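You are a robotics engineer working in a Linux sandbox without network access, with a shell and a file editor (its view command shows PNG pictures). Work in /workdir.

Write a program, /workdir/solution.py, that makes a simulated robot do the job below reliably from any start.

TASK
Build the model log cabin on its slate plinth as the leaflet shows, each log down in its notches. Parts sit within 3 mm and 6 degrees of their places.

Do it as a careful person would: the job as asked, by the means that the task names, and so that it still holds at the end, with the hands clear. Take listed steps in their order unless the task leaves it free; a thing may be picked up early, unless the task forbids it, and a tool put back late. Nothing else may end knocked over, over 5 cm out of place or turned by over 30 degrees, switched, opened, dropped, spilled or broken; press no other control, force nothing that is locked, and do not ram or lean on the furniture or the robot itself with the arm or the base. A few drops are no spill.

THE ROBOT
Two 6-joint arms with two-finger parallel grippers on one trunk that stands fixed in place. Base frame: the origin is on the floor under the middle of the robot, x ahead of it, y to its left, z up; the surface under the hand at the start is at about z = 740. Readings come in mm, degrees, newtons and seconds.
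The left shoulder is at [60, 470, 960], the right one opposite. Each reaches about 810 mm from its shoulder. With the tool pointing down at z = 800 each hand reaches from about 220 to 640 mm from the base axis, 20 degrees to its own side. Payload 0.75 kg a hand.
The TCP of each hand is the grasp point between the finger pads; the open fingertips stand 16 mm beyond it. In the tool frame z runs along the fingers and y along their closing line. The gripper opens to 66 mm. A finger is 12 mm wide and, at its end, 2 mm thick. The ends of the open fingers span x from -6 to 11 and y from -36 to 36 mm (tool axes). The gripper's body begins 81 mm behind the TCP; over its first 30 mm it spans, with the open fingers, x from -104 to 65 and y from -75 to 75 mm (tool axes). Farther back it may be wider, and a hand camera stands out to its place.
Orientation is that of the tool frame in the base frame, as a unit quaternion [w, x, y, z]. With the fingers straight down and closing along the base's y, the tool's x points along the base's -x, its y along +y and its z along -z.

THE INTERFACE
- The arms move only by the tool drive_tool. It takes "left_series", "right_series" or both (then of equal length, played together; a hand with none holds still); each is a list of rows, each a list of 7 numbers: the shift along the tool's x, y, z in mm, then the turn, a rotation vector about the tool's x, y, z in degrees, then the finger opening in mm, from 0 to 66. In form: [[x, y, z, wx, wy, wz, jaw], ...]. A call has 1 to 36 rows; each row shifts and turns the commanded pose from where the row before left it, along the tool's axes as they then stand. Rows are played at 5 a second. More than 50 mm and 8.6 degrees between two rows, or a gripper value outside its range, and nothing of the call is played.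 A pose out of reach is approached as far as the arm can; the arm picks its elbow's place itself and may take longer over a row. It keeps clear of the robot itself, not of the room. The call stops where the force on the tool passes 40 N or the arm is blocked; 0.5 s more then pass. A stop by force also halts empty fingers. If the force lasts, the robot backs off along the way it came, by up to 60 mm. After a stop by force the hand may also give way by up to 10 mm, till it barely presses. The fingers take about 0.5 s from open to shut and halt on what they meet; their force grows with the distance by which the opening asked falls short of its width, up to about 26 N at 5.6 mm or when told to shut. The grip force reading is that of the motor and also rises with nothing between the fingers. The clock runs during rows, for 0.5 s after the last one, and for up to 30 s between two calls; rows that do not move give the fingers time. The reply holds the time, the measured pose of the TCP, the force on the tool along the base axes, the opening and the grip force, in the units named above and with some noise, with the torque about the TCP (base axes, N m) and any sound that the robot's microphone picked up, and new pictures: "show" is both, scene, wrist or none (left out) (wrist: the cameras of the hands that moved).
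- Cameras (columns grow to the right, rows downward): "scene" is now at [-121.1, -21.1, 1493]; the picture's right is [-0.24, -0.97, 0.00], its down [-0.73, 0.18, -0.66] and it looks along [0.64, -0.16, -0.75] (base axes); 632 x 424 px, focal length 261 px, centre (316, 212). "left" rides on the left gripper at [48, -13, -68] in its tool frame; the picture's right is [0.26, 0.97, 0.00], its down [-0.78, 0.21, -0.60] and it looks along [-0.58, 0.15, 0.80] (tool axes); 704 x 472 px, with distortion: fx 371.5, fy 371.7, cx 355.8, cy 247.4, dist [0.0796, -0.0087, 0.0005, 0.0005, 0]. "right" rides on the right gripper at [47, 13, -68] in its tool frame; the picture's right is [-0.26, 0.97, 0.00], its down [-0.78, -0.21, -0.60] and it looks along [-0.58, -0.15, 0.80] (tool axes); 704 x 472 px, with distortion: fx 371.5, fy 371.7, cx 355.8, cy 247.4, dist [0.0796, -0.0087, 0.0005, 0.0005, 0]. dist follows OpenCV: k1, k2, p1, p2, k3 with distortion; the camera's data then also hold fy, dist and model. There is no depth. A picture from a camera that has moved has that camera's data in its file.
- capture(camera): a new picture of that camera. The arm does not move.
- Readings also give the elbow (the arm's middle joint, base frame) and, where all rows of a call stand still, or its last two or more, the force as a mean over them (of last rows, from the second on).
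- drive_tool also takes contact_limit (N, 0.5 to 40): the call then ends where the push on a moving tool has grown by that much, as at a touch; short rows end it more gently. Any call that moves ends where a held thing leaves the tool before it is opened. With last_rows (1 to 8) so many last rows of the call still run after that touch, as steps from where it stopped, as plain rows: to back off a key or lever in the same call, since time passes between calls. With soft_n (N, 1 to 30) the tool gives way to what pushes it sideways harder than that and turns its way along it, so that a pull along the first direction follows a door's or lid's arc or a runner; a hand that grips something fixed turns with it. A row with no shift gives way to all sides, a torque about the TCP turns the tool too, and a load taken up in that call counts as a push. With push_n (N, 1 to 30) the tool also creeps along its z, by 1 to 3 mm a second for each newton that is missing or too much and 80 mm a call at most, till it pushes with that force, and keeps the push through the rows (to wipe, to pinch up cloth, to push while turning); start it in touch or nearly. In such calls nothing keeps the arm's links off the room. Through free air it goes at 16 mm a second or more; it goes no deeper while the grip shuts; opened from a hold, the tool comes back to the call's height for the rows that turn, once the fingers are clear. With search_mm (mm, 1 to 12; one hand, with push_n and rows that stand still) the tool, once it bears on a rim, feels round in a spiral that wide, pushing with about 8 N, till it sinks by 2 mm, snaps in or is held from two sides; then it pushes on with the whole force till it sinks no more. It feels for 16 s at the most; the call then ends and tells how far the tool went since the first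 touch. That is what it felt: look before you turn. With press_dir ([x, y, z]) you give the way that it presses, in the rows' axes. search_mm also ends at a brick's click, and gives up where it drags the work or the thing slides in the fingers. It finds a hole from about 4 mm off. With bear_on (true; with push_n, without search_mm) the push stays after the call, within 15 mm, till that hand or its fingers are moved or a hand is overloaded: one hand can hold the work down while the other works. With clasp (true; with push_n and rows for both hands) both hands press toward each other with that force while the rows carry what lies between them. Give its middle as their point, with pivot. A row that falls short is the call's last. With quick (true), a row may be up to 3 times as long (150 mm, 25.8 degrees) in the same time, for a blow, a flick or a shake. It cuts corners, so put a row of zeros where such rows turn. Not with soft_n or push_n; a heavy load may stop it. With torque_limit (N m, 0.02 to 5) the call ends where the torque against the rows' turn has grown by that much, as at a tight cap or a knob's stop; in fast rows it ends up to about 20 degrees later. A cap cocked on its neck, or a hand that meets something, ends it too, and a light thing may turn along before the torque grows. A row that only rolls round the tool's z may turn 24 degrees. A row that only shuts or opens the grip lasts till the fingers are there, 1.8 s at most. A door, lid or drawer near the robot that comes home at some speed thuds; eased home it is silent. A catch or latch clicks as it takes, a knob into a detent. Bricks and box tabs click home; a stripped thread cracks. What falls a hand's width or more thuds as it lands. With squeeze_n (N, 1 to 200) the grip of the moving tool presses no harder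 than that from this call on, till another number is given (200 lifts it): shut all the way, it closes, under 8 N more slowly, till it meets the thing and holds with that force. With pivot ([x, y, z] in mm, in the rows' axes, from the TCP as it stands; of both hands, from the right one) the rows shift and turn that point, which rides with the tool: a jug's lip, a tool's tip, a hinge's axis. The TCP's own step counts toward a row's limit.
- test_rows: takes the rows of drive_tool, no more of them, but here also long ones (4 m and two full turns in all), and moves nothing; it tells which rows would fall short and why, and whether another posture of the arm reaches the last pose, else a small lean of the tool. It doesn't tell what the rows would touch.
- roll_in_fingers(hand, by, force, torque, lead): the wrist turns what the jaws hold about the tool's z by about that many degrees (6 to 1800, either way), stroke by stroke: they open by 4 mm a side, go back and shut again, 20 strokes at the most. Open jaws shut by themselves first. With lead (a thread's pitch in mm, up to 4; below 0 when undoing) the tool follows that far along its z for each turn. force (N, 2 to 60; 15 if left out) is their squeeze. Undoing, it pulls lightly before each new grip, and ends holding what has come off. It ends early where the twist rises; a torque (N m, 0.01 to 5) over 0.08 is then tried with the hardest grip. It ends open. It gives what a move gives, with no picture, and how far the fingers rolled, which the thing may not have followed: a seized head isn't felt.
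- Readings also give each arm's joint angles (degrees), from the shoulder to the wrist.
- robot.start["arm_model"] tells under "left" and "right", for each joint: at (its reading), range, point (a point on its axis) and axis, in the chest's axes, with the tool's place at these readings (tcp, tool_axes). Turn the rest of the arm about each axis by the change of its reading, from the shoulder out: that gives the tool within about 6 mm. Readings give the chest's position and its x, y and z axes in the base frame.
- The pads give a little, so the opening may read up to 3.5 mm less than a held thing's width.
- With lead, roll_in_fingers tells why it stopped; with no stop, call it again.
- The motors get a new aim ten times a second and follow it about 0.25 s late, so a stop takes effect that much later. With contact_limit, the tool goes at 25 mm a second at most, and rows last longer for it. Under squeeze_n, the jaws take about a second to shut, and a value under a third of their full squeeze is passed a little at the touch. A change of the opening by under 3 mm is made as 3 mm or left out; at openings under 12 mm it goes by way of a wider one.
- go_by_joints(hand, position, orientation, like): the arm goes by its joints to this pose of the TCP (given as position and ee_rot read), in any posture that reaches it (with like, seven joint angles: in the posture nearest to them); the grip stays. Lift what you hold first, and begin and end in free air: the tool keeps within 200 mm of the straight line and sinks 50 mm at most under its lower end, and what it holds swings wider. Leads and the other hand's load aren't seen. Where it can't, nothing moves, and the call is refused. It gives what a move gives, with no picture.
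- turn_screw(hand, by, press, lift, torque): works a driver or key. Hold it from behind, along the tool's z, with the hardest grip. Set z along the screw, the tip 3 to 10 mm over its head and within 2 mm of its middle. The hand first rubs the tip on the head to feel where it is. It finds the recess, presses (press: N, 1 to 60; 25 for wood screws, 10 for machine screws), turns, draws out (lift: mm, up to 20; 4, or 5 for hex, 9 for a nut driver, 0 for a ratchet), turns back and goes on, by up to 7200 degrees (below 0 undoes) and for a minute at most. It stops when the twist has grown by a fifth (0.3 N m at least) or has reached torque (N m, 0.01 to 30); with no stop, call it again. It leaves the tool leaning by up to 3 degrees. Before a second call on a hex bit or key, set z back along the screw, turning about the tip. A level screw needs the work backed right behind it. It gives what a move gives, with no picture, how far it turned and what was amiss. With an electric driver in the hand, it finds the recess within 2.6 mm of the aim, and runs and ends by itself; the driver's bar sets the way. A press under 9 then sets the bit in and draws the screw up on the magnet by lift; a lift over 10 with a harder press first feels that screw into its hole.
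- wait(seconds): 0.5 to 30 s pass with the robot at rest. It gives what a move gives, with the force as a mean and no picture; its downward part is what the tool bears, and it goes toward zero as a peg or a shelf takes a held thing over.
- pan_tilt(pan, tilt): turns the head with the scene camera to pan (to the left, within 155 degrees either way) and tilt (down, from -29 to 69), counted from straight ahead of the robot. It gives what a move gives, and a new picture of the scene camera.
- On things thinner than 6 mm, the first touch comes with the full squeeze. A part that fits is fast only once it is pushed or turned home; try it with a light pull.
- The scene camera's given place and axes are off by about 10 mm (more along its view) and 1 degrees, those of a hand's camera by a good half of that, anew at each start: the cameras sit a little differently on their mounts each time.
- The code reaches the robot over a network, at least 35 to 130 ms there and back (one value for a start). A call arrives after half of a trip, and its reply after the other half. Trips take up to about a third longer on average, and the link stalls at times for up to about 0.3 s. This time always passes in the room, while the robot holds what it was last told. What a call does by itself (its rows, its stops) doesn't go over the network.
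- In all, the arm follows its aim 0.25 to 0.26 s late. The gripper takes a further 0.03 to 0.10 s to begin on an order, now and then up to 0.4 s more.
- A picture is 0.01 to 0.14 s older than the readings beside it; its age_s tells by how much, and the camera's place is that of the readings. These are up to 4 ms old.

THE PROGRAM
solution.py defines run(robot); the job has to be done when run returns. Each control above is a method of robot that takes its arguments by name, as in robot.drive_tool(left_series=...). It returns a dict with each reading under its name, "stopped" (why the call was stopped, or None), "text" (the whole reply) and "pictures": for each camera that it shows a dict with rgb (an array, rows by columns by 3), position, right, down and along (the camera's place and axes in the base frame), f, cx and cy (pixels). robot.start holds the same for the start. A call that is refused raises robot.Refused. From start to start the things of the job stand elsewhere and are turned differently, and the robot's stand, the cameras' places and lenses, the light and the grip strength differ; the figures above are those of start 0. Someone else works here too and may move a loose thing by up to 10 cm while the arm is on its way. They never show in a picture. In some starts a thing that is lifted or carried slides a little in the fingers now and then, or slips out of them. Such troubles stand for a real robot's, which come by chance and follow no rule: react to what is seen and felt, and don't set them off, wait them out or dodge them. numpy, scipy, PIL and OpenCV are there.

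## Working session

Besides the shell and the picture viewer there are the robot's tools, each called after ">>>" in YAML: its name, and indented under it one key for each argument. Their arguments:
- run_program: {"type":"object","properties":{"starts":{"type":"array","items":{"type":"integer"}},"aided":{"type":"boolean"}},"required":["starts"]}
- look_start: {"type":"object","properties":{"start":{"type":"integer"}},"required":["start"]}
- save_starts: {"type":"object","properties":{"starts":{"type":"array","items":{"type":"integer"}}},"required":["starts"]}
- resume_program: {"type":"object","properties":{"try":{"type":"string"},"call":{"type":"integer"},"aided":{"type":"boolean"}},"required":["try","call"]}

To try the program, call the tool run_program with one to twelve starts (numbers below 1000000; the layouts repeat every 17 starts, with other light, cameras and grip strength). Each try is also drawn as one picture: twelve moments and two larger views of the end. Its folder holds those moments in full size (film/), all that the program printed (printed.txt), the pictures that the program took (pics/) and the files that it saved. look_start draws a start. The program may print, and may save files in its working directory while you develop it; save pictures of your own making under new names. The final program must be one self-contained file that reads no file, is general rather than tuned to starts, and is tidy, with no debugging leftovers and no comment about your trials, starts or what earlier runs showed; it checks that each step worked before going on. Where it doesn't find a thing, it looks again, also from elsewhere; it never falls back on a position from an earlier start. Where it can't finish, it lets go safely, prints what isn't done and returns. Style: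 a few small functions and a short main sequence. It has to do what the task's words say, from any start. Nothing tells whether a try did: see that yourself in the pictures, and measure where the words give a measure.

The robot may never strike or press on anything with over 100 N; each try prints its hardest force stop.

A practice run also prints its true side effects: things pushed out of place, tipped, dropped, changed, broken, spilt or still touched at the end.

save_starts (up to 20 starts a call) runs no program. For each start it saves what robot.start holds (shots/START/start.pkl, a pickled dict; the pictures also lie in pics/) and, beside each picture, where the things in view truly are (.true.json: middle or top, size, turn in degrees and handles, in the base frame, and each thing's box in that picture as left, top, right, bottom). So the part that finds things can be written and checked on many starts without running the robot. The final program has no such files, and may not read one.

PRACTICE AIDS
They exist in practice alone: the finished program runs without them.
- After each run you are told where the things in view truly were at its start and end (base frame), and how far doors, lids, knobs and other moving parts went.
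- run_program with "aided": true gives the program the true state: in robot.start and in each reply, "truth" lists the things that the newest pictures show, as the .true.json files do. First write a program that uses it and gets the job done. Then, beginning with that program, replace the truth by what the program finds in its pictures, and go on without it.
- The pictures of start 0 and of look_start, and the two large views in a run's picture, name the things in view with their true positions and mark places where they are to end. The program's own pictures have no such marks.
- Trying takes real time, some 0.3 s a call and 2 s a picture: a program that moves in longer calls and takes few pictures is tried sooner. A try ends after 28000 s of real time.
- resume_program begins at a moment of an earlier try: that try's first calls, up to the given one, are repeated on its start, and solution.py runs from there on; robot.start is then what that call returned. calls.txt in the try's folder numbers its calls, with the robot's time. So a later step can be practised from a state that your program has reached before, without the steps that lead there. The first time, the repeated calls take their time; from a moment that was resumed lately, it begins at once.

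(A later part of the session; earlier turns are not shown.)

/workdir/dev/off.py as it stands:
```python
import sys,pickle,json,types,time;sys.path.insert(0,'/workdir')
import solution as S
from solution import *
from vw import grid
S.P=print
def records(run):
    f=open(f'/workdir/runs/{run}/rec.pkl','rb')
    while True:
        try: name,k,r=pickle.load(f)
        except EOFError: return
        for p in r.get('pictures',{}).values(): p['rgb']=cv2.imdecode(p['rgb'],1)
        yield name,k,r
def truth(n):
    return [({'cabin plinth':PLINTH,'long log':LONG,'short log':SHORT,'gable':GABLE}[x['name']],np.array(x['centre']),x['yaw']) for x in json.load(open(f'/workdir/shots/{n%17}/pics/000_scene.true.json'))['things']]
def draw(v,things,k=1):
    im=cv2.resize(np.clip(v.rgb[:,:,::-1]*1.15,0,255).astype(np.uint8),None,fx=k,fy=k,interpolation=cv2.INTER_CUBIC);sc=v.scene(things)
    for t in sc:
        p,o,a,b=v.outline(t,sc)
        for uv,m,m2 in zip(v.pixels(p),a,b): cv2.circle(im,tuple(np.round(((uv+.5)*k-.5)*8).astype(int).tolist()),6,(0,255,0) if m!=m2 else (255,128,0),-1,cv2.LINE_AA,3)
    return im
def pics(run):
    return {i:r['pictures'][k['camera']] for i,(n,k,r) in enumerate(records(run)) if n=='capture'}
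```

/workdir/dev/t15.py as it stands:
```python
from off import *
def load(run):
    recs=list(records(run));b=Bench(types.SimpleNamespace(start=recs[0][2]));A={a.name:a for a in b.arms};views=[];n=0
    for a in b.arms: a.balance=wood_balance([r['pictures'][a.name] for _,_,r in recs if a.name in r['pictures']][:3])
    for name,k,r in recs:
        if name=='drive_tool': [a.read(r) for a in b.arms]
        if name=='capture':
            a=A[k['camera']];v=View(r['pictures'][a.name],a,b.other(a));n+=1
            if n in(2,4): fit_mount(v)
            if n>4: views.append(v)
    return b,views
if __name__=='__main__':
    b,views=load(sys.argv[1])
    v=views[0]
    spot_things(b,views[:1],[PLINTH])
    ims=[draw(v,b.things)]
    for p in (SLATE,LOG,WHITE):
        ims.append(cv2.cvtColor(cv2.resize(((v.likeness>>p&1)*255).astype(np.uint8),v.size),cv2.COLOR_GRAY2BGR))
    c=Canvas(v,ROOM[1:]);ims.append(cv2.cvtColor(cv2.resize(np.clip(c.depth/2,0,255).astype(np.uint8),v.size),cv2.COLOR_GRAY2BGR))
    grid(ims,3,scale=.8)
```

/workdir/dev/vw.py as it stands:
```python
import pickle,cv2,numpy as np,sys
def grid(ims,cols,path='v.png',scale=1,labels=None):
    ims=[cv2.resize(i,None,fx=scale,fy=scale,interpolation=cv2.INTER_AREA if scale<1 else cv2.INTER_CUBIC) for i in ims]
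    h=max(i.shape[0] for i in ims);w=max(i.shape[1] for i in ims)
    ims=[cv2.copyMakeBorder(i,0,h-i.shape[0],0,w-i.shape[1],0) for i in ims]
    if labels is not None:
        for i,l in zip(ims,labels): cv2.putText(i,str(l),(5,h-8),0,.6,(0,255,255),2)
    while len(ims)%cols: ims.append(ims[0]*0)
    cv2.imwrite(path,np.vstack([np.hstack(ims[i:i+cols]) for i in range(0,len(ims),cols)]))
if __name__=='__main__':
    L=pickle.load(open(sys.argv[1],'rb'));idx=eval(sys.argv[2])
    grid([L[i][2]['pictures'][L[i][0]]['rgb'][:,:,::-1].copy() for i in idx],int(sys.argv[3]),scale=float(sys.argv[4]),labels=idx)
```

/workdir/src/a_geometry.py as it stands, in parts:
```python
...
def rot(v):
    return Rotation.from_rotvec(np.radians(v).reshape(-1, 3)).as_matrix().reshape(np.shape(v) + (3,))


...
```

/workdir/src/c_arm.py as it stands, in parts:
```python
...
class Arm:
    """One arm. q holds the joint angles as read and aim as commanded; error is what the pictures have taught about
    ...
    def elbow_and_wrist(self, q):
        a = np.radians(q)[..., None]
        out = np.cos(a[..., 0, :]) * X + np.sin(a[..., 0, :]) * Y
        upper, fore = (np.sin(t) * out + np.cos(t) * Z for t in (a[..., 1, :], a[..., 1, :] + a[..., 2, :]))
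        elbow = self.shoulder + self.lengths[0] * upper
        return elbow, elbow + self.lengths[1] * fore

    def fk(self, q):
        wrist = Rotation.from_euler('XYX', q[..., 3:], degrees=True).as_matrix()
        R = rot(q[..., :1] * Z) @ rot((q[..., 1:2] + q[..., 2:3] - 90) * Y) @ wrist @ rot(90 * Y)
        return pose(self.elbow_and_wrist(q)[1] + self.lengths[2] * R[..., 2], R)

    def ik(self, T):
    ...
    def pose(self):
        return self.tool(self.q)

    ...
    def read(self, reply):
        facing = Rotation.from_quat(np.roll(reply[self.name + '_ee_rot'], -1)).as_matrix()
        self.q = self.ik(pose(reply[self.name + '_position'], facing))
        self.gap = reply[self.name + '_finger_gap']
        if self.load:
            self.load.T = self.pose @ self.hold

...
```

View /workdir/dev/v.png

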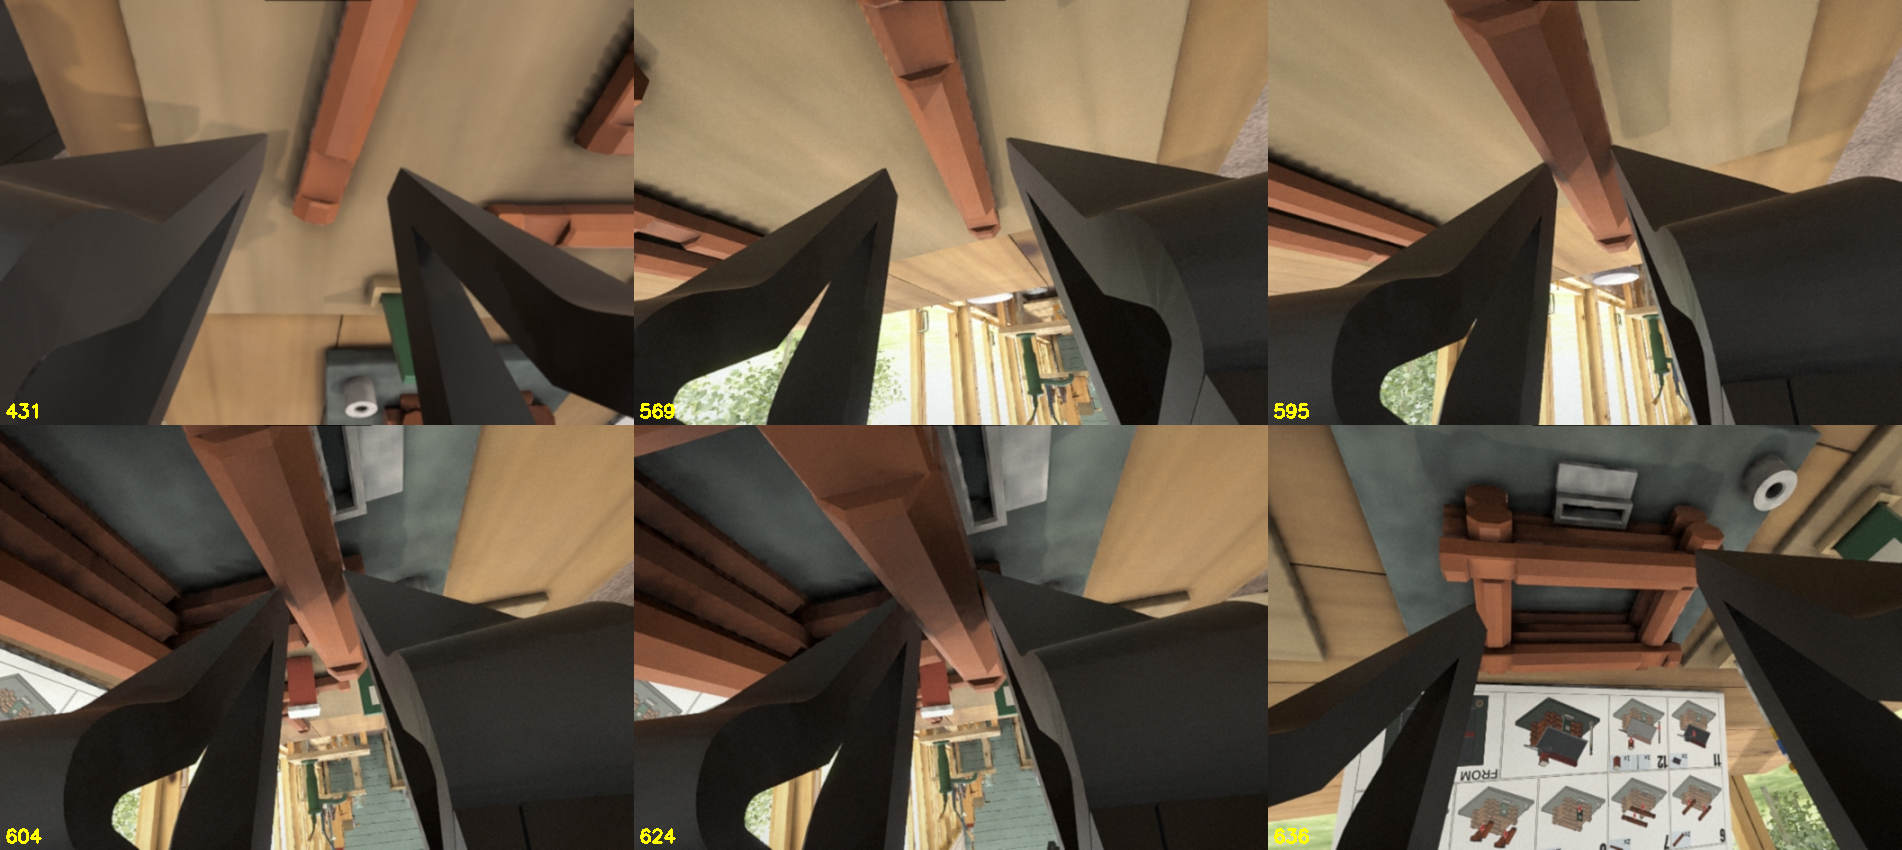

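```bash
cd /workdir/runs/016_start0; awk '/STEP 7 /,/STEP 8 /' out.txt | cut -c1-200; awk '/STEP 3 /,/hold/' out.txt | cut -c1-200; awk '/STEP 2 /,/hold/' out.txt | cut -c1-200
```

```text
STEP 7 long log call 566 time 651.2 cpu 87
plan right long log [330.11 120.91 755.92] cost 4.2 grip 9 jaw 36 [ 64.81  64.32  56.19   9.73  27.9  -23.77] [ 0.13  0.48 -0.87]
  sides long log 0.762/-1.00 0.760/-0.63 0.692/0.05 0.712/0.71
  seen [-0.08  0.16  1.13  1.83  0.68  0.43] call 569
    creep 11.2 -> 21.9 owed 1.1 [ 2.83  2.33  1.77  1.06 -0.2   0.23]
    creep 10.0 -> 11.9 owed 1.1 [ 2.14 -0.11  0.22  0.23 -0.03 -0.29]
    creep 10.0 -> 2.1 owed 1.3 [ 0.34  0.89  0.58  0.04  0.14 -0.24]
    creep 7.7 -> 13.7 owed 0.0 [-1.11  0.81  0.33 -0.01  0.35 -0.  ]
    creep 4.8 -> 8.6 owed 0.0 [-2.11  0.22 -0.15 -0.17  0.36 -0.02]
    creep 3.0 -> 6.1 owed 0.5 [-0.96  0.73  0.31 -0.25 -0.22  0.24]
    creep 3.0 -> 3.0 owed 0.5 [-1.42  0.82  0.3  -0.23 -0.24  0.31]
    creep 3.0 -> 2.0 owed 2.5 [-1.96 -0.09 -0.32 -0.41 -0.06  0.37]
    creep 2.0 -> 1.0 owed 3.5 [-2.15 -1.12 -0.96 -0.54 -0.03  0.27]
    creep 1.0 -> 0.5 owed 4.0 [-2.14 -1.84 -1.39 -0.54  0.24 -0.07]
    creep 0.5 -> 0.5 owed 4.5 [-2.12 -1.9  -1.42 -0.45  0.13 -0.02]
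    creep 0.5 -> 0.3 owed 4.8 [-1.88 -2.23 -1.58 -0.54  0.01  0.11]
    creep 0.3 -> 0.6 owed 5.4 [-1.53 -2.03 -1.42 -0.37  0.01  0.13]
    creep 0.6 -> 0.7 owed 6.1 [-1.21 -2.17 -1.46 -0.42  0.48  0.02]
    creep 0.7 -> 1.1 owed 7.2 [-1.01 -1.93 -1.29 -0.33  0.41 -0.09]
    creep 1.1 -> 1.5 owed 8.7 [ 0.26 -1.44 -0.83  0.07 -0.02 -0.2 ]
  gap 19.1 19.7
    creep 3.5 -> 4.7 owed 3.2 [ 0.36  0.51  0.    0.14 -0.13 -0.2 ]
    creep 3.5 -> 4.6 owed 6.6 [ 0.42  1.06  0.    0.25 -0.08 -0.1 ]
    creep 3.5 -> 4.7 owed 10.2 [ 1.92  2.42  0.    0.58 -0.42 -0.19]
    creep 8.0 -> 13.1 owed 7.3 [ 2.75  4.48  0.    1.24 -0.58 -0.37]
    creep 8.0 -> 5.4 owed 7.7 [-0.27  1.87  0.    0.68 -0.07  0.18]
    creep 5.4 -> 1.6 owed 9.3 [-0.74 -0.03  0.    0.42 -0.11  0.07]
    creep 26.0 -> 10.2 owed 0.0 [-0.76  0.09  0.    0.53 -0.02  0.09]
    creep 10.2 -> 0.1 owed 0.1 [-1.28 -0.35  0.    0.55 -0.04  0.16]
  hold 0.06 [ 0.4  -0.03 -0.35  0.07  0.    0.  ] vs nominal [ 2.33 -4.85  0.47  0.38 -0.26  0.38] call 595
    creep 6.0 -> 3.3 owed 0.5 [ 0.77  0.22  0.   -0.08 -0.13 -0.04]
    creep 3.3 -> -0.0 owed 0.5 [ 0.89  0.32  0.    0.01 -0.22  0.03]
  cabin ['0.77', '0.00', '0.59', '0.00', '0.01', '0.00', '0.24', '0.50'] [-0.04 -0.45  0.56 -0.06 -0.06  0.01 -0.05]
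  hold 0.14 [ 0.69 -0.06  0.13 -0.02  0.24 -0.17] vs nominal [ 3.02 -4.9   0.6   0.36 -0.02  0.2 ] call 599
  target [-0.03  0.53 -0.49  0.06  0.06 -0.01]
    creep 4.6 -> 8.0 owed 0.0 [-0.28  0.78  0.    0.17 -0.01 -0.04]
    creep 3.0 -> 5.6 owed 0.6 [-0.29  0.75  0.    0.16 -0.01 -0.03]
    creep 3.0 -> 2.8 owed 0.8 [-0.6   0.75  0.    0.25  0.06  0.08]
    creep 2.8 -> 1.0 owed 1.9 [-0.62  0.59  0.    0.13  0.11  0.18]
  cabin ['0.78', '0.00', '0.52', '0.00', '0.04', '0.00', '0.00', '0.44'] [ 0.06 -0.61  0.61 -0.12  0.07 -0.06 -0.07]
  hold 0.14 [ 2.01  0.    0.03 -0.15  2.8  -0.04] vs nominal [ 5.02 -4.9   0.63  0.22  2.78  0.16] call 604
  target [-0.05  0.76 -0.42  0.12 -0.07  0.06]
    creep 1.5 -> 3.6 owed 1.2 [-1.19 -0.16  0.    0.92  0.17 -0.36]
    creep 1.5 -> 3.3 owed 2.3 [-1.42 -0.57  0.    0.33  0.07  0.21]
    creep 1.5 -> 3.0 owed 3.5 [-1.58 -1.17  0.    0.05  0.23  0.51]
    creep 1.5 -> 2.9 owed 5.0 [-1.3  -0.99  0.    0.02  0.25  0.43]
    creep 1.5 -> 2.8 owed 6.4 [-1.21 -1.1   0.    0.03  0.32  0.2 ]
    creep 1.5 -> 2.2 owed 7.3 [-1.46 -1.17  0.   -0.09  0.47 -0.01]
    creep 1.5 -> 1.1 owed 7.6 [-1.4  -1.22  0.   -0.19  0.54  0.02]
    creep 1.1 -> -0.0 owed 7.6 [-0.67 -0.94  0.   -0.2   0.37  0.05]
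    creep 0.0 -> -0.3 owed 7.3 [-0.2  -0.65  0.    0.    0.15  0.24]
    creep 0.0 -> -0.3 owed 7.3 [-0.   -0.65  0.    0.02  0.17  0.16]
    creep 0.0 -> -0.3 owed 7.3 [ 0.13 -0.64  0.    0.03  0.01  0.12]
    creep 1.6 -> 4.6 owed 1.5 [ 0.23 -0.54  0.    0.03  0.01  0.12]
    creep 1.6 -> 3.5 owed 2.0 [-0.07 -0.32  0.    0.11  0.05  0.3 ]
    creep 1.5 -> 2.7 owed 2.7 [-0.16 -0.4   0.    0.19  0.02  0.12]
    creep 1.5 -> 2.5 owed 4.0 [-0.64 -0.66  0.    0.08  0.3   0.04]
    creep 3.3 -> 7.8 owed 1.7 [-0.87 -1.25  0.   -0.11  0.32 -0.04]
    creep 2.7 -> 6.0 owed 2.5 [-1.35 -1.54  0.   -0.25  0.58 -0.04]
    creep 2.1 -> 4.4 owed 3.0 [-1.06 -1.46  0.   -0.23  0.56  0.04]
    creep 2.0 -> 3.6 owed 4.2 [-1.05 -1.69  0.   -0.34  0.46  0.09]
  SHORT 1.6
  hold 0.41 [ 4.67  0.45  1.66  0.17 -2.54  0.15] vs nominal [ 9.7  -4.45  2.29  0.38  0.23  0.32] call 624
    creep 3.5 -> 2.8 owed 1.3 [ 0.94  0.94  0.52  0.16  0.01 -0.  ]
    creep 2.8 -> 1.7 owed 3.0 [ 1.63  0.66  0.3   0.27 -0.05 -0.1 ]
    creep 1.7 -> 0.8 owed 3.8 [ 2.25  0.54  0.18  0.37 -0.24 -0.33]
    creep 8.0 -> 3.3 owed 1.5 [ 2.17  1.02  0.48  0.36 -0.38 -0.46]
    creep 3.3 -> -1.3 owed 0.1 [ 0.47  1.    0.59 -0.07 -0.31  0.14]
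    creep 21.0 -> 4.3 owed 0.7 [ 0.11 -0.02 -0.02 -0.24  0.22 -0.06]
INSPECT long log 0.40 0.63 [-1.23 -2.78 -0.38 -0.01  2.91  2.54] apart 7.5 call 636
STEP 8 short log call 637 time 725.3 cpu 90
STEP 3 long log call 247 time 351.9 cpu 69
plan right long log [377.44 162.51 758.65] cost 7.9 grip 49 jaw 36 [ 57.92  72.51  38.8   22.24  42.68 -46.62] [-0.01  0.5  -0.87]
  sides long log 0.756/1.00 0.735/0.71 0.693/-0.04 0.718/-0.71
  seen [ 0.9   2.15 -1.87  0.83 -0.81  0.1 ] call 250
    creep 13.2 -> 22.0 owed 0.0 [-0.49  3.12  1.86  0.77 -0.33  0.04]
    creep 10.0 -> 13.2 owed 1.2 [ 0.07  1.24  0.74 -0.15 -0.57  0.55]
    creep 10.0 -> 2.6 owed 0.6 [-0.49 -0.52 -0.31 -0.21  0.16  0.08]
    creep 7.9 -> 14.9 owed 0.2 [-0.28  0.19  0.11 -0.2   0.17  0.08]
    creep 5.2 -> 10.0 owed 0.5 [-0.77 -0.2  -0.12 -0.13  0.12 -0.02]
    creep 3.5 -> 6.2 owed 0.3 [-0.98  0.33  0.19 -0.19  0.18  0.09]
    creep 3.0 -> 3.2 owed 0.2 [-0.89  0.11  0.06 -0.13 -0.19 -0.11]
    creep 3.0 -> 2.1 owed 2.1 [-1.63 -1.13 -0.68 -0.28  0.01 -0.22]
    creep 2.1 -> 1.2 owed 3.3 [-2.01 -2.17 -1.3  -0.56 -0.11 -0.1 ]
    creep 1.2 -> 0.8 owed 4.2 [-2.24 -3.22 -1.93 -0.9  -0.02  0.18]
    creep 0.8 -> 0.7 owed 4.8 [-2.28 -3.22 -1.93 -0.52 -0.05  0.35]
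    creep 0.7 -> 0.7 owed 5.5 [-2.14 -3.14 -1.88 -0.6   0.14  0.58]
    creep 0.7 -> 0.6 owed 6.1 [-1.84 -3.22 -1.93 -0.6   0.18  0.42]
    creep 0.6 -> 0.6 owed 6.7 [-1.44 -3.02 -1.81 -0.71  0.36  0.04]
    creep 0.6 -> 1.0 owed 7.7 [-0.6  -2.06 -1.23 -0.27  0.21 -0.33]
    creep 1.0 -> 0.9 owed 8.6 [-0.73 -2.06 -1.23 -0.19  0.3  -0.31]
  gap 19.1 19.7
    creep 3.5 -> 4.9 owed 3.4 [-0. -0.  0.  0.  0. -0.]
    creep 3.5 -> 4.8 owed 6.8 [ 0.09  0.45  0.    0.19 -0.02  0.08]
    creep 3.5 -> 4.7 owed 10.2 [ 1.25  2.21  0.    0.79 -0.39 -0.02]
    creep 8.0 -> 13.9 owed 8.2 [ 2.02  4.52  0.    1.21 -0.36  0.26]
    creep 26.0 -> 48.9 owed 24.9 [ 6.57 10.34  0.    3.01 -1.53 -0.57]
  hold 0.48 [0.81 1.03 2.63 1.39 1.99 1.25] vs nominal [ 4.56 -3.52  2.87  1.69  2.18  1.9 ] call 273
STEP 2 long log call 182 time 275.8 cpu 58
plan right long log [327.95 121.94 758.65] cost 3.6 grip 9 jaw 36 [ 64.14  64.33  55.61  14.53  29.35 -27.25] [ 0.09  0.49 -0.87]
  sides long log 0.725/1.00 0.724/0.71 0.685/-0.04 0.751/-0.75
  seen [   0.07   -2.86    1.44  -24.67 -136.45    1.09] call 185
plan right long log [273.13 160.88 758.65] cost 3.9 grip 9 jaw 36 [ 69.13  68.58  46.83  17.2   35.16 -33.84] [-0.01  0.5  -0.87]
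  sides long log 0.727/1.00 0.718/0.71 0.678/-0.04 0.723/-0.74
  seen [ 1.19 -0.18  0.    0.   -0.    0.05] call 188
    creep 11.2 -> 21.6 owed 0.9 [-1.67  3.93  2.28  0.86  0.05  0.18]
    creep 10.0 -> 12.2 owed 1.5 [-1.28  0.59  0.35  0.26 -0.51  0.01]
    creep 10.0 -> 2.3 owed 1.6 [-1.17  0.61  0.36  0.   -0.37 -0.21]
    creep 7.8 -> 15.0 owed 0.5 [-1.07  0.05  0.04  0.01 -0.36 -0.2 ]
    creep 5.2 -> 8.8 owed 0.0 [-1.16 -0.51 -0.29 -0.06 -0.24 -0.34]
    creep 3.1 -> 6.3 owed 0.6 [ 0.38 -0.92 -0.53 -0.05 -0.23 -0.33]
    creep 3.0 -> 2.6 owed 0.0 [-0.04 -0.05 -0.03 -0.05 -0.23 -0.33]
    creep 2.6 -> 0.3 owed 0.3 [-0.36  0.12  0.07 -0.05 -0.23 -0.33]
  gap 18.7 19.7
    creep 3.5 -> 4.0 owed 2.5 [ 1.58  0.26  0.    0.27 -0.45  0.13]
    creep 3.5 -> 4.1 owed 6.1 [ 2.02  0.89  0.    0.44 -0.58  0.  ]
    creep 3.5 -> -1.3 owed 4.2 [ 0.11 -1.69  0.   -0.23 -0.04 -0.19]
    creep 7.7 -> -1.5 owed 0.0 [-1.23 -2.32  0.   -0.33  0.39 -0.15]
    creep 26.0 -> 8.5 owed 0.0 [-0.53 -1.23  0.   -0.27 -0.05  0.3 ]
    creep 8.5 -> 1.7 owed 1.7 [-0.05  0.63  0.    0.46 -0.04  0.05]
  hold 0.45 [ 0.56 -0.19 -1.36 -0.52  0.04  0.23] vs nominal [ 0.89  0.26 -1.02 -0.13  0.02  0.22] call 204
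```

```bash
cd /workdir/dev; cat jt.py; cat > t21.py <<'EOF'
import sys;sys.path.insert(0,'/workdir/dev')
from off import *
run=sys.argv[1]
D={'left':[],'right':[]}
f=open(f'/workdir/runs/{run}/rec.pkl','rb');i=-1
while True:
    try: n,k,r=pickle.load(f)
    except EOFError: break
    i+=1
    if i==0:
        rb=types.SimpleNamespace(start=r);A={h:Arm(rb,h) for h in D};C={h:A[h].fk(A[h].q) for h in D};continue
    for h in D:
        a=A[h]
        if n=='go_by_joints' and k['hand']==h: C[h]=pose(k['position'],Rotation.from_quat(np.roll(k['orientation'],-1)).as_matrix())
        if n=='drive_tool' and h+'_series' in k:
            for row in k[h+'_series']: C[h]=C[h]@pose(row[:3],rot(row[3:6]))
            a.read(r);aim=a.ik(C[h]);e,w=a.elbow_and_wrist(a.q)
            D[h].append(np.r_[i,a.q,aim-a.q,norm((w-a.shoulder)[:2]),r[h+'_wrist_force'],C[h][:3,3]-a.fk(a.q)[:3,3]])
for h in D:
    d=np.array(D[h]);np.save(f'lag_{h}.npy',d);print(h,len(d))
    for p in (1,5,25,50,75,95,99): print(p,np.percentile(d[:,7:13],p,axis=0),np.percentile(d[:,14:20],p,axis=0))
d=np.array(D['right'])
for lo,hi in ((250,275),(396,420)):
    for x in d[(d[:,0]>=lo)&(d[:,0]<=hi)]: print(int(x[0]),x[7:13],x[14:17],x[17:20])
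EOF
python t21.py 016_start0
```

```text
import sys;sys.path.insert(0,'/workdir/dev')
from off import *
OFF=np.array([0,-11.24,11.27,0,0,-.06])
def fine_q(a,r):
    """fuse position (0.1 mm), quaternion (0.001) and joint readings (0.1 deg)"""
    h=a.name;T=pose(r[h+'_position'],Rotation.from_quat(np.roll(r[h+'_ee_rot'],-1)).as_matrix());q=a.ik(T)
    j=np.array(r[h+'_joint angles'])[[0,1,3,4,5,6]]-OFF
    J=offset(a.fk(q+.01*np.eye(6)),a.fk(q)).T*100
    W=np.diag(1/np.array([.03]*3+[.035]*3)**2);H=J.T@W@J
    return q+np.linalg.solve(H+np.eye(6)/.03**2,(j-q)/.03**2),J
def joints(run):
    R=records(run);st=next(R)[2];b=Bench(types.SimpleNamespace(start=st));A={a.name:a for a in b.arms};cmd={a.name:a.fk(a.q) for a in b.arms};out=[];Q={h:A[h].q for h in A}
    for i,(n,k,r) in enumerate(R,1):
        for h,a in A.items():
            if n=='drive_tool' and h+'_series' in k or n=='go_by_joints' and k['hand']==h:
                c0=a.ik(cmd[h]);q0=Q[h]
                if n=='go_by_joints': cmd[h]=pose(k['position'],Rotation.from_quat(np.roll(k['orientation'],-1)).as_matrix())
                for row in k.get(h+'_series',[]): cmd[h]=cmd[h]@pose(row[:3],rot(np.array(row[3:6])))
                Q[h],J=fine_q(a,r);F=np.r_[r[h+'_wrist_force'],r[h+'_ft_torque']]
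                tau=(J*np.array([np.degrees(1e-3)]*3+[1]*3)[:,None]).T@F
                out.append(dict(i=i,h=h,n=len(k.get(h+'_series',[])),c0=c0,c=a.ik(cmd[h]),q0=q0,q=Q[h],arm=a,f=F,t=r['time'],gap=r[h+'_finger_gap'],tau=tau,J=J))
    return out
if __name__=='__main__':
    for o in joints(sys.argv[1]):
        if int(sys.argv[2])<=o['i']<=int(sys.argv[3]):
            a=o['arm'];print(o['i'],o['n'],'dc',o['c']-o['c0'],'dq',o['q']-o['q0'],'lag',o['c']-o['q'],'tau',o['tau'])
left 92
1 [-0.55 -2.46 -1.28 -0.42 -0.61 -0.76] [-8.42 -8.18 -4.84 -3.82 -8.14  2.98]
5 [-0.48 -2.26 -1.13 -0.27 -0.4  -0.53] [-7.25 -4.74 -4.3  -0.58 -7.59  3.78]
25 [-0.37 -1.86 -0.63 -0.08 -0.19 -0.2 ] [-3.   -2.3  -2.9   0.93 -5.29  5.75]
50 [-0.12 -0.74 -0.25 -0.    0.01  0.04] [ 0.9  -0.45  0.7   3.23 -3.14  7.79]
75 [ 0.3  -0.41 -0.07  0.1   0.24  0.21] [ 3.    2.23  2.    4.83  0.23 16.81]
95 [ 0.5  -0.21  0.25  0.36  0.46  0.43] [ 5.15  6.04  3.06  7.62  2.52 23.56]
99 [ 0.6  -0.14  0.6   0.53  0.56  0.56] [ 7.32 11.41  4.15  8.88  3.26 25.3 ]
right 590
1 [-0.55 -2.37 -1.53 -0.88 -1.03 -0.99] [ -7.17 -10.11  -4.6   -6.79  -4.19 -10.45]
5 [-0.37 -2.19 -1.03 -0.51 -0.69 -0.6 ] [-5.3  -7.15 -4.15 -3.5  -2.81 -0.24]
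25 [-0.14 -1.01 -0.53 -0.15 -0.37 -0.17] [-2.48 -1.8  -0.5   0.54 -0.29  3.76]
50 [ 0.09 -0.59 -0.14 -0.01 -0.19  0.09] [ 0.2  -0.2   1.7   1.93  1.74  5.99]
75 [ 0.25 -0.36  0.15  0.2   0.03  0.31] [ 1.3   0.6   2.6   3.84  4.09 11.05]
95 [0.43 0.   0.6  0.57 0.35 0.71] [ 5.15  3.05  9.21  7.7   7.85 21.04]
99 [0.65 0.48 0.89 0.94 0.62 1.05] [ 6.5   6.02 15.34  9.12 10.98 32.59]
251 [ 0.13 -0.62 -0.96  0.69 -0.46 -0.43] [-4.7 -8.2  2. ] [ 2.23  7.91 14.42]
252 [ 0.28 -0.22 -1.71 -0.07 -0.07 -0.06] [-4.2 -8.5  2.7] [ 2.32  9.12 13.72]
253 [ 0.11 -0.41 -1.25  0.58 -0.01 -0.35] [-5.8 -9.2  1.7] [ 1.93  7.55 13.43]
254 [ 0.13 -0.26 -1.59  0.48  0.21 -0.19] [-5.2 -9.3  1.8] [ 1.92  8.17 13.52]
255 [ 0.18 -0.4  -1.17  0.59 -0.17 -0.24] [-6.2 -9.8  2. ] [ 1.29  7.98 13.11]
256 [ 0.21 -0.35 -1.41  0.58  0.15 -0.19] [ -6.5 -10.2   2.6] [ 0.76  8.31 13.56]
257 [ 0.32 -0.63 -0.79  0.42 -0.5  -0.09] [ -5.7 -10.6   1.4] [ 0.33  8.22 13.58]
258 [ 0.37 -0.42 -0.8   0.51 -0.48  0.02] [ -5.  -11.2   4.2] [-0.76  8.03 11.24]
259 [ 0.45 -0.32 -0.74  0.22 -0.31  0.18] [-5.2 -9.7  5.4] [-1.86  7.23  9.23]
260 [ 0.57 -0.4  -0.39 -0.41  0.01  0.49] [-2.7 -5.1  4.3] [-3.61  5.18  6.9 ]
261 [ 0.62 -0.7   0.53 -0.36 -0.28  0.04] [-1.6 -4.1  7.4] [-5.31  3.18  4.84]
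262 [ 0.61 -0.73  0.8  -0.33  0.09 -0.4 ] [5.9 8.6 5.9] [-6.81  1.3   2.78]
263 [ 0.6   0.4   0.6  -0.38  0.3  -0.62] [-1.4 -3.8 11.2] [-8.6  -1.59 -9.27]
264 [ 0.61  0.45  0.67 -0.69  0.76 -0.21] [ 2.6  2.8 10.2] [ -9.53  -3.37 -11.12]
265 [ 0.62  0.46  0.36 -0.72  0.49  0.11] [ 0.2 -2.4  9.3] [-8.19 -1.54 -8.97]
266 [ 0.6   0.45  0.7  -0.6   0.35  0.23] [ 5.2  5.8 12.1] [ -8.71  -2.59 -10.71]
267 [ 0.23  0.62  0.33 -0.88  0.38  0.4 ] [ 3.9  4.6 11.8] [ -3.81  -3.99 -10.61]
268 [ 0.23  0.24  0.43 -1.    0.65  0.86] [ 3.9  4.8 10. ] [-3.82 -4.   -7.2 ]
269 [ 0.21 -0.11  0.51 -0.87  0.8   0.74] [ 5.8 10.1  6.1] [-3.73 -3.61 -3.79]
270 [ 0.22 -0.41  0.65 -0.67  0.22  0.5 ] [ 0.7 -0.9  8.2] [-2.61 -1.82 -0.28]
271 [ 0.14 -0.75  0.01 -0.1   0.36 -0.08] [6.2 8.7 3.1] [-0.94  1.86  7.98]
272 [ 0.14 -2.59 -0.39  0.15 -0.39  0.15] [ 0.3 -0.8 -3.2] [ 4.28  9.93 33.  ]
274 [-0.74 -0.47  0.6   0.69 -0.38 -1.05] [1.1 0.5 1.9] [ 1.71 -4.19  1.43]
275 [-0.62 -0.56  0.45  0.44 -0.27 -0.82] [1.4 1.4 2.5] [ 1.86 -3.62  2.44]
397 [ 0.34 -0.87  0.37 -0.   -0.34  0.26] [-0.3 -0.7  2.4] [-1.12  2.93  5.9 ]
398 [ 0.39 -0.75  0.14  0.05  0.02  0.34] [0.7 0.  2.8] [-1.62  3.27  5.87]
399 [ 0.33 -0.77  0.25  0.18 -0.15  0.27] [0.8 0.8 0.9] [-1.49  3.19  5.55]
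400 [ 0.31 -0.89  0.14  0.09 -0.23  0.35] [-0.1 -1.6  1.8] [-0.26  3.74  7.17]
402 [ 0.38 -0.92  0.4  -0.14 -0.48  0.6 ] [ 0.7 -0.4  2.5] [-0.64  3.25  6.22]
403 [ 0.4  -0.93  0.54 -0.18 -0.62  0.61] [ 0.7 -0.2  1.2] [-0.99  3.09  5.64]
404 [ 0.42 -0.95  0.33 -0.33 -0.51  0.6 ] [2.9 1.8 3. ] [-0.06  3.49  6.81]
405 [ 0.38 -1.05 -0.03 -0.22  0.06  0.12] [4.  2.  2.2] [0.34 3.81 9.34]
406 [ 0.37 -1.03 -0.07 -0.23  0.01 -0.07] [1.3 0.7 2.2] [0.69 4.02 9.36]
407 [ 0.34 -0.98 -0.1  -0.08  0.09 -0.26] [2.8 1.3 1.5] [0.43 3.94 9.07]
408 [ 0.3  -0.81 -0.15 -0.14 -0.3  -0.07] [-3.5 -3.1  2. ] [1.69 4.33 7.87]
409 [ 0.29 -0.6  -0.25 -0.03 -0.55 -0.  ] [-2.9 -3.5  2.8] [2.22 5.13 6.52]
410 [ 0.28 -0.51 -0.22 -0.03 -0.75  0.06] [-3.4 -4.4  4.5] [2.44 5.32 5.66]
411 [ 0.28 -0.76  0.17  0.06 -0.86  0.08] [-4.9 -5.7  4. ] [1.31 4.66 6.09]
412 [ 0.33 -0.62  0.4  -0.03 -1.1   0.35] [-2.4 -4.3  4.9] [0.48 4.12 3.78]
413 [ 0.32 -0.41  0.48  0.09 -0.6   0.27] [-0.1 -2.3  7.1] [-1.77  2.5   1.47]
415 [ 0.28 -0.79  0.38 -0.07 -0.3   0.32] [ 0.9 -0.7  2.5] [-0.77  2.3   5.27]
416 [ 0.29 -2.21  0.25 -0.1  -0.17  0.12] [ 6.7  4.9 -2.2] [ 2.19  4.91 18.31]
417 [ 0.29 -2.23  0.04  0.01 -0.15 -0.05] [ 5.5  4.1 -3.3] [ 2.9   5.85 19.45]
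418 [ 0.31 -2.29 -0.17 -0.   -0.47 -0.12] [ 1.3 -0.8 -4.1] [ 4.71  7.64 21.08]
419 [ 0.28 -2.06 -0.4   0.08 -0.15 -0.36] [ 3.9  2.8 -3.1] [ 4.41  7.42 20.22]
420 [ 0.33 -1.92 -0.67 -0.04  0.19  0.  ] [ 2.7  1.9 -2.3] [ 4.16  7.26 20.17]
```

```bash
cd /workdir/dev; cat > t22.py <<'EOF'
import sys;sys.path.insert(0,'/workdir/dev')
from off import *
def lags(run):
    D={'left':[],'right':[]}
    f=open(f'/workdir/runs/{run}/rec.pkl','rb');i=-1
    while True:
        try: n,k,r=pickle.load(f)
        except EOFError: break
        i+=1
        if i==0:
            rb=types.SimpleNamespace(start=r);A={h:Arm(rb,h) for h in D};C={h:A[h].fk(A[h].q) for h in D};continue
        for h in D:
            a=A[h]
            if n=='go_by_joints' and k['hand']==h: C[h]=pose(k['position'],Rotation.from_quat(np.roll(k['orientation'],-1)).as_matrix())
            if n=='drive_tool' and h+'_series' in k:
                H=[a.ik(C[h])]
                for row in k[h+'_series']: C[h]=C[h]@pose(row[:3],rot(row[3:6]));H.append(a.ik(C[h]))
                q0=a.q;a.read(r);aim=H[-1];e,w=a.elbow_and_wrist(a.q)
                mv=a.q-q0 if len(H)<5 else H[-1]-H[-3]
                D[h].append(np.r_[i,mv,aim-a.q,norm((w-a.shoulder)[:2])])
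    return {h:np.array(d) for h,d in D.items() if d}
for run in sys.argv[1:]:
    for h,d in lags(run).items():
        s=run+' '+h
        for j in (0,1,2):
            for lo,hi in ((200,420),(420,520),(520,620)):
                m=(d[:,13]>lo)&(d[:,13]<hi);a=d[m&(d[:,1+j]>.2),7+j];b=d[m&(d[:,1+j]<-.2),7+j]
                s+=' %5.2f/%5.2f'%(np.median(a) if len(a) else np.nan,np.median(b) if len(b) else np.nan)
            s+=' |'
        print(s)
EOF
python t22.py 016_start0 015_start0 015_start1 014_start1 012_start1 009_start3 009_start6 009_start8 009_start10 009_start11 009_start13
```

```text
016_start0 left  0.38/  nan   nan/  nan   nan/-0.37 | -0.22/-1.86 -0.51/-2.09 -0.45/-2.15 |  0.01/  nan -0.33/-0.35 -0.19/-0.53 |
016_start0 right  0.37/-0.38  0.37/-0.46  0.22/  nan | -0.34/-1.60 -0.59/-2.04 -0.43/-2.29 |  0.23/-0.71  0.24/-0.67  0.33/-0.87 |
015_start0 left  0.22/  nan   nan/  nan   nan/  nan |   nan/-0.03   nan/  nan   nan/  nan | -0.09/  nan   nan/  nan   nan/  nan |
015_start0 right  0.27/-0.48  0.08/  nan   nan/  nan | -0.11/-0.41 -0.27/  nan   nan/  nan | -0.10/-0.99 -0.29/-1.05   nan/  nan |
015_start1 left -0.34/  nan   nan/  nan   nan/  nan |   nan/-0.09   nan/  nan   nan/  nan |  0.08/  nan   nan/  nan   nan/  nan |
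015_start1 right  0.88/-0.21  0.47/  nan   nan/  nan | -0.14/-0.22 -0.50/  nan   nan/  nan |  0.48/  nan  0.09/-0.60   nan/  nan |
014_start1 left -0.34/  nan   nan/  nan   nan/  nan |   nan/-0.09   nan/  nan   nan/  nan |  0.08/  nan   nan/  nan   nan/  nan |
014_start1 right  0.03/-0.21  0.18/  nan   nan/  nan | -0.39/-0.22 -0.78/  nan   nan/  nan |  0.12/-0.61  0.09/-0.44   nan/  nan |
012_start1 left -0.34/  nan   nan/  nan   nan/  nan |   nan/-0.09   nan/  nan   nan/  nan |  0.08/  nan   nan/  nan   nan/  nan |
012_start1 right  0.00/-0.48  0.36/  nan -0.08/-0.64 | -0.33/  nan  0.39/  nan -0.56/-2.22 | -0.09/-1.11  0.64/-0.18 -0.06/-1.11 |
009_start3 left -0.08/  nan   nan/  nan   nan/  nan |   nan/-0.21   nan/  nan   nan/  nan |  0.12/  nan   nan/  nan   nan/  nan |
009_start3 right  0.60/  nan   nan/  nan   nan/  nan |   nan/-0.53   nan/  nan   nan/  nan |  0.27/  nan   nan/  nan   nan/  nan |
009_start6 left   nan/-0.26   nan/-0.15   nan/  nan |   nan/  nan -0.50/  nan   nan/  nan |  0.65/  nan   nan/ 0.37   nan/  nan |
009_start6 right   nan/ 0.19   nan/  nan   nan/  nan |   nan/-0.72   nan/  nan   nan/  nan |  0.45/  nan   nan/  nan   nan/  nan |
009_start8 left  0.28/  nan   nan/  nan   nan/  nan |   nan/-0.42   nan/  nan   nan/  nan |  0.86/  nan   nan/  nan   nan/  nan |
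009_start8 right   nan/-0.24   nan/  nan   nan/  nan |   nan/-0.42   nan/  nan   nan/  nan | -0.51/  nan   nan/  nan   nan/  nan |
009_start10 left  0.39/  nan   nan/  nan   nan/  nan |   nan/-0.55   nan/  nan   nan/  nan |  0.43/  nan   nan/  nan   nan/  nan |
009_start10 right   nan/-0.21   nan/  nan   nan/  nan |   nan/-0.36   nan/  nan   nan/  nan | -0.12/  nan   nan/  nan   nan/  nan |
009_start11 left -0.24/  nan   nan/  nan   nan/  nan |   nan/-0.28   nan/  nan   nan/  nan | -0.05/  nan   nan/  nan   nan/  nan |
009_start11 right   nan/ 0.13   nan/  nan   nan/  nan |   nan/-0.43   nan/  nan   nan/  nan |  0.08/  nan   nan/  nan   nan/  nan |
009_start13 left  0.23/  nan   nan/  nan   nan/  nan |   nan/-0.65   nan/  nan   nan/  nan |  0.36/  nan   nan/  nan   nan/  nan |
009_start13 right   nan/-0.14   nan/  nan   nan/  nan |   nan/-0.63   nan/  nan   nan/  nan |  0.49/  nan   nan/  nan   nan/  nan |
```

```bash
cd /workdir/dev; cat t14.py; echo ------; cat t16.py; echo -----; cat t19.py; ls -la ../runs/009_start3 ../runs/010_start8 ../runs/011_start0 | head -50; df -h /workdir | tail -1; du -sh ../runs/*
```

```text
from t16 import *
def survey(run,show=None):
    t0=time.time();b,views=calibrated(run);pl=b.things[0]
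    b.things+=spot_things(views,b.things,KINDS)
    f=calibrate(b,views,[(6,4),(3,2)])
    b.things=[t for t in b.things if t.kind.paint!=LOG or f[t]>.9*f[pl]]
    b.things+=spot_things(views,b.things,KINDS)
    f=calibrate(b,views,[(2,1.2)]);print(time.time()-t0)
    E=np.array([v.error for v in views]);print('view err',E.std(0),np.abs(E).max(0),E[:,6].mean())
    print(' | '.join('%s %.2f z%.1f %s'%(t.kind.name,f[t],t.T[2,3],'' if abs(t.T[2,2])>.9999 else t.T[2,:3]) for t in b.things))
    print('MISSING',[(k.name,k.count-len(b.all(k))) for k in KINDS if len(b.all(k))<k.count])
    tr=truth(int(run.split('start')[1]))
    E=np.array([min([t.middle-c for t in b.all(k)],key=norm) for k,c,y in tr if k is not PLINTH]);print('vs truth',E.mean(0),np.abs(E-E.mean(0)).max(0))
    if show: grid([draw(views[i],b.things) for i in show],3,scale=.85)
    return b,views
if __name__=='__main__':

    survey(sys.argv[1],eval(sys.argv[2]) if sys.argv[2:] else None)
------
from t15 import *
def take_bearings(bench, view):
    for seen in spot_things([view], [], [PLINTH]):
        if not bench.things:
            bench.things.append(Thing(PLINTH, seen.T))
            settle(bench.plinth, np.inf)
        e = offset(bench.plinth.T @ inv(seen.T) @ view.T, view.T)
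        if norm(e[3:])<15: view.error[:6]=e;return True
def calibrated(run):
    b,views=load(run)
    good=[v for v in views[:4]+views[10:13] if take_bearings(b,v)]
    calibrate(b,good,[(3,),(4,2),(2,1)])
    return b,views
if __name__=='__main__':
    b,views=calibrated(sys.argv[1])
    grid([draw(v,b.things) for v in views],5,scale=.55,labels=range(17))
-----
from t14 import *
import cProfile,pstats
b,views=survey('009_start8');b.room=ROOM
for a in b.arms: a.q=a.aim=a.home
Arm.allows=lambda s,p:True
for step,(kind,seat) in enumerate(STEPS):
    t=time.time();seat=b.plinth.T@seat
    part,arm,grip,jaw,tool,roll=plan_pick(b,[t for t in b.all(kind) if t not in b.built.values()],seat)
    arm.q=arm.solve(part.T@tool);take_over(arm,part,grip,part.T@roll)
    d,o=prospects(b,part,seat)
    if d[arm][grip]>o[arm][grip]: k=b.other(arm);plan_pass(b,arm,np.minimum(d[k],o[k]))
    arm.load=None;part.T=seat;b.built[step]=part;arm.q=arm.home;print('   t %.1f'%(time.time()-t))
../runs/009_start3:
total 12776
drwxr-xr-x  4 agent agent     4096 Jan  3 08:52 .
drwxr-xr-x 26 agent agent     4096 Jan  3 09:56 ..
-rw-r--r--  1 agent agent      821 Jan  1  1970 calls.txt
drwxr-xr-x  2 agent agent     4096 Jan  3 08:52 film
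-rw-r--r--  1 agent agent  1716911 Jan  1  1970 film.png
-rw-r--r--  1 agent agent     1960 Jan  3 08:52 out.txt
drwxr-xr-x  2 agent agent     4096 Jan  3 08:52 pics
-rw-r--r--  1 agent agent        0 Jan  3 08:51 printed.txt
-rw-r--r--  1 agent agent 11290740 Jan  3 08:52 rec.pkl
-rw-r--r--  1 agent agent    43533 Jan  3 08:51 solution.py

../runs/010_start8:
total 40876
drwxr-xr-x  4 agent agent     4096 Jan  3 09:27 .
drwxr-xr-x 26 agent agent     4096 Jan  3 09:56 ..
-rw-r--r--  1 agent agent     8084 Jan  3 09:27 bench_192.pkl
-rw-r--r--  1 agent agent     3993 Jan  1  1970 calls.txt
drwxr-xr-x  2 agent agent     4096 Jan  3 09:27 film
-rw-r--r--  1 agent agent  1657031 Jan  1  1970 film.png
-rw-r--r--  1 agent agent    13333 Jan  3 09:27 out.txt
drwxr-xr-x  2 agent agent    12288 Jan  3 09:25 pics
-rw-r--r--  1 agent agent      577 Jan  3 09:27 printed.txt
-rw-r--r--  1 agent agent 40070336 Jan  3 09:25 rec.pkl
-rw-r--r--  1 agent agent    66519 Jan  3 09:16 solution.py

../runs/011_start0:
total 23320
drwxr-xr-x  4 agent agent     4096 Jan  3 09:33 .
drwxr-xr-x 26 agent agent     4096 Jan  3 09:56 ..
-rw-r--r--  1 agent agent  1937982 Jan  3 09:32 bench_116.pkl
-rw-r--r--  1 agent agent  1937820 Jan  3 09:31 bench_61.pkl
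-rw-r--r--  1 agent agent     2462 Jan  1  1970 calls.txt
drwxr-xr-x  2 agent agent     4096 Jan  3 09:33 film
-rw-r--r--  1 agent agent  1714181 Jan  1  1970 film.png
-rw-r--r--  1 agent agent    11171 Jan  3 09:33 out.txt
drwxr-xr-x  2 agent agent     4096 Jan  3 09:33 pics
-rw-r--r--  1 agent agent      627 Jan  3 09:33 printed.txt
-rw-r--r--  1 agent agent 18170874 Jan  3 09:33 rec.pkl
-rw-r--r--  1 agent agent    66894 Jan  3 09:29 solution.py
/dev/vda        252G  2.3G   79G   3% /
1.3M	../runs/002_start1
17M	../runs/003_start0
84M	../runs/004_start0
33M	../runs/005_start0
34M	../runs/005_start1
6.8M	../runs/006_start1
20M	../runs/007_start0
7.3M	../runs/008_start0
28M	../runs/009_start10
26M	../runs/009_start11
27M	../runs/009_start13
27M	../runs/009_start3
28M	../runs/009_start6
26M	../runs/009_start8
81M	../runs/010_start8
44M	../runs/011_start0
9.1M	../runs/012_start0
8.8M	../runs/012_start1
8.7M	../runs/013_start0
8.5M	../runs/014_start0
8.2M	../runs/014_start1
9.5M	../runs/015_start0
9.2M	../runs/015_start1
161M	../runs/016_start0
```

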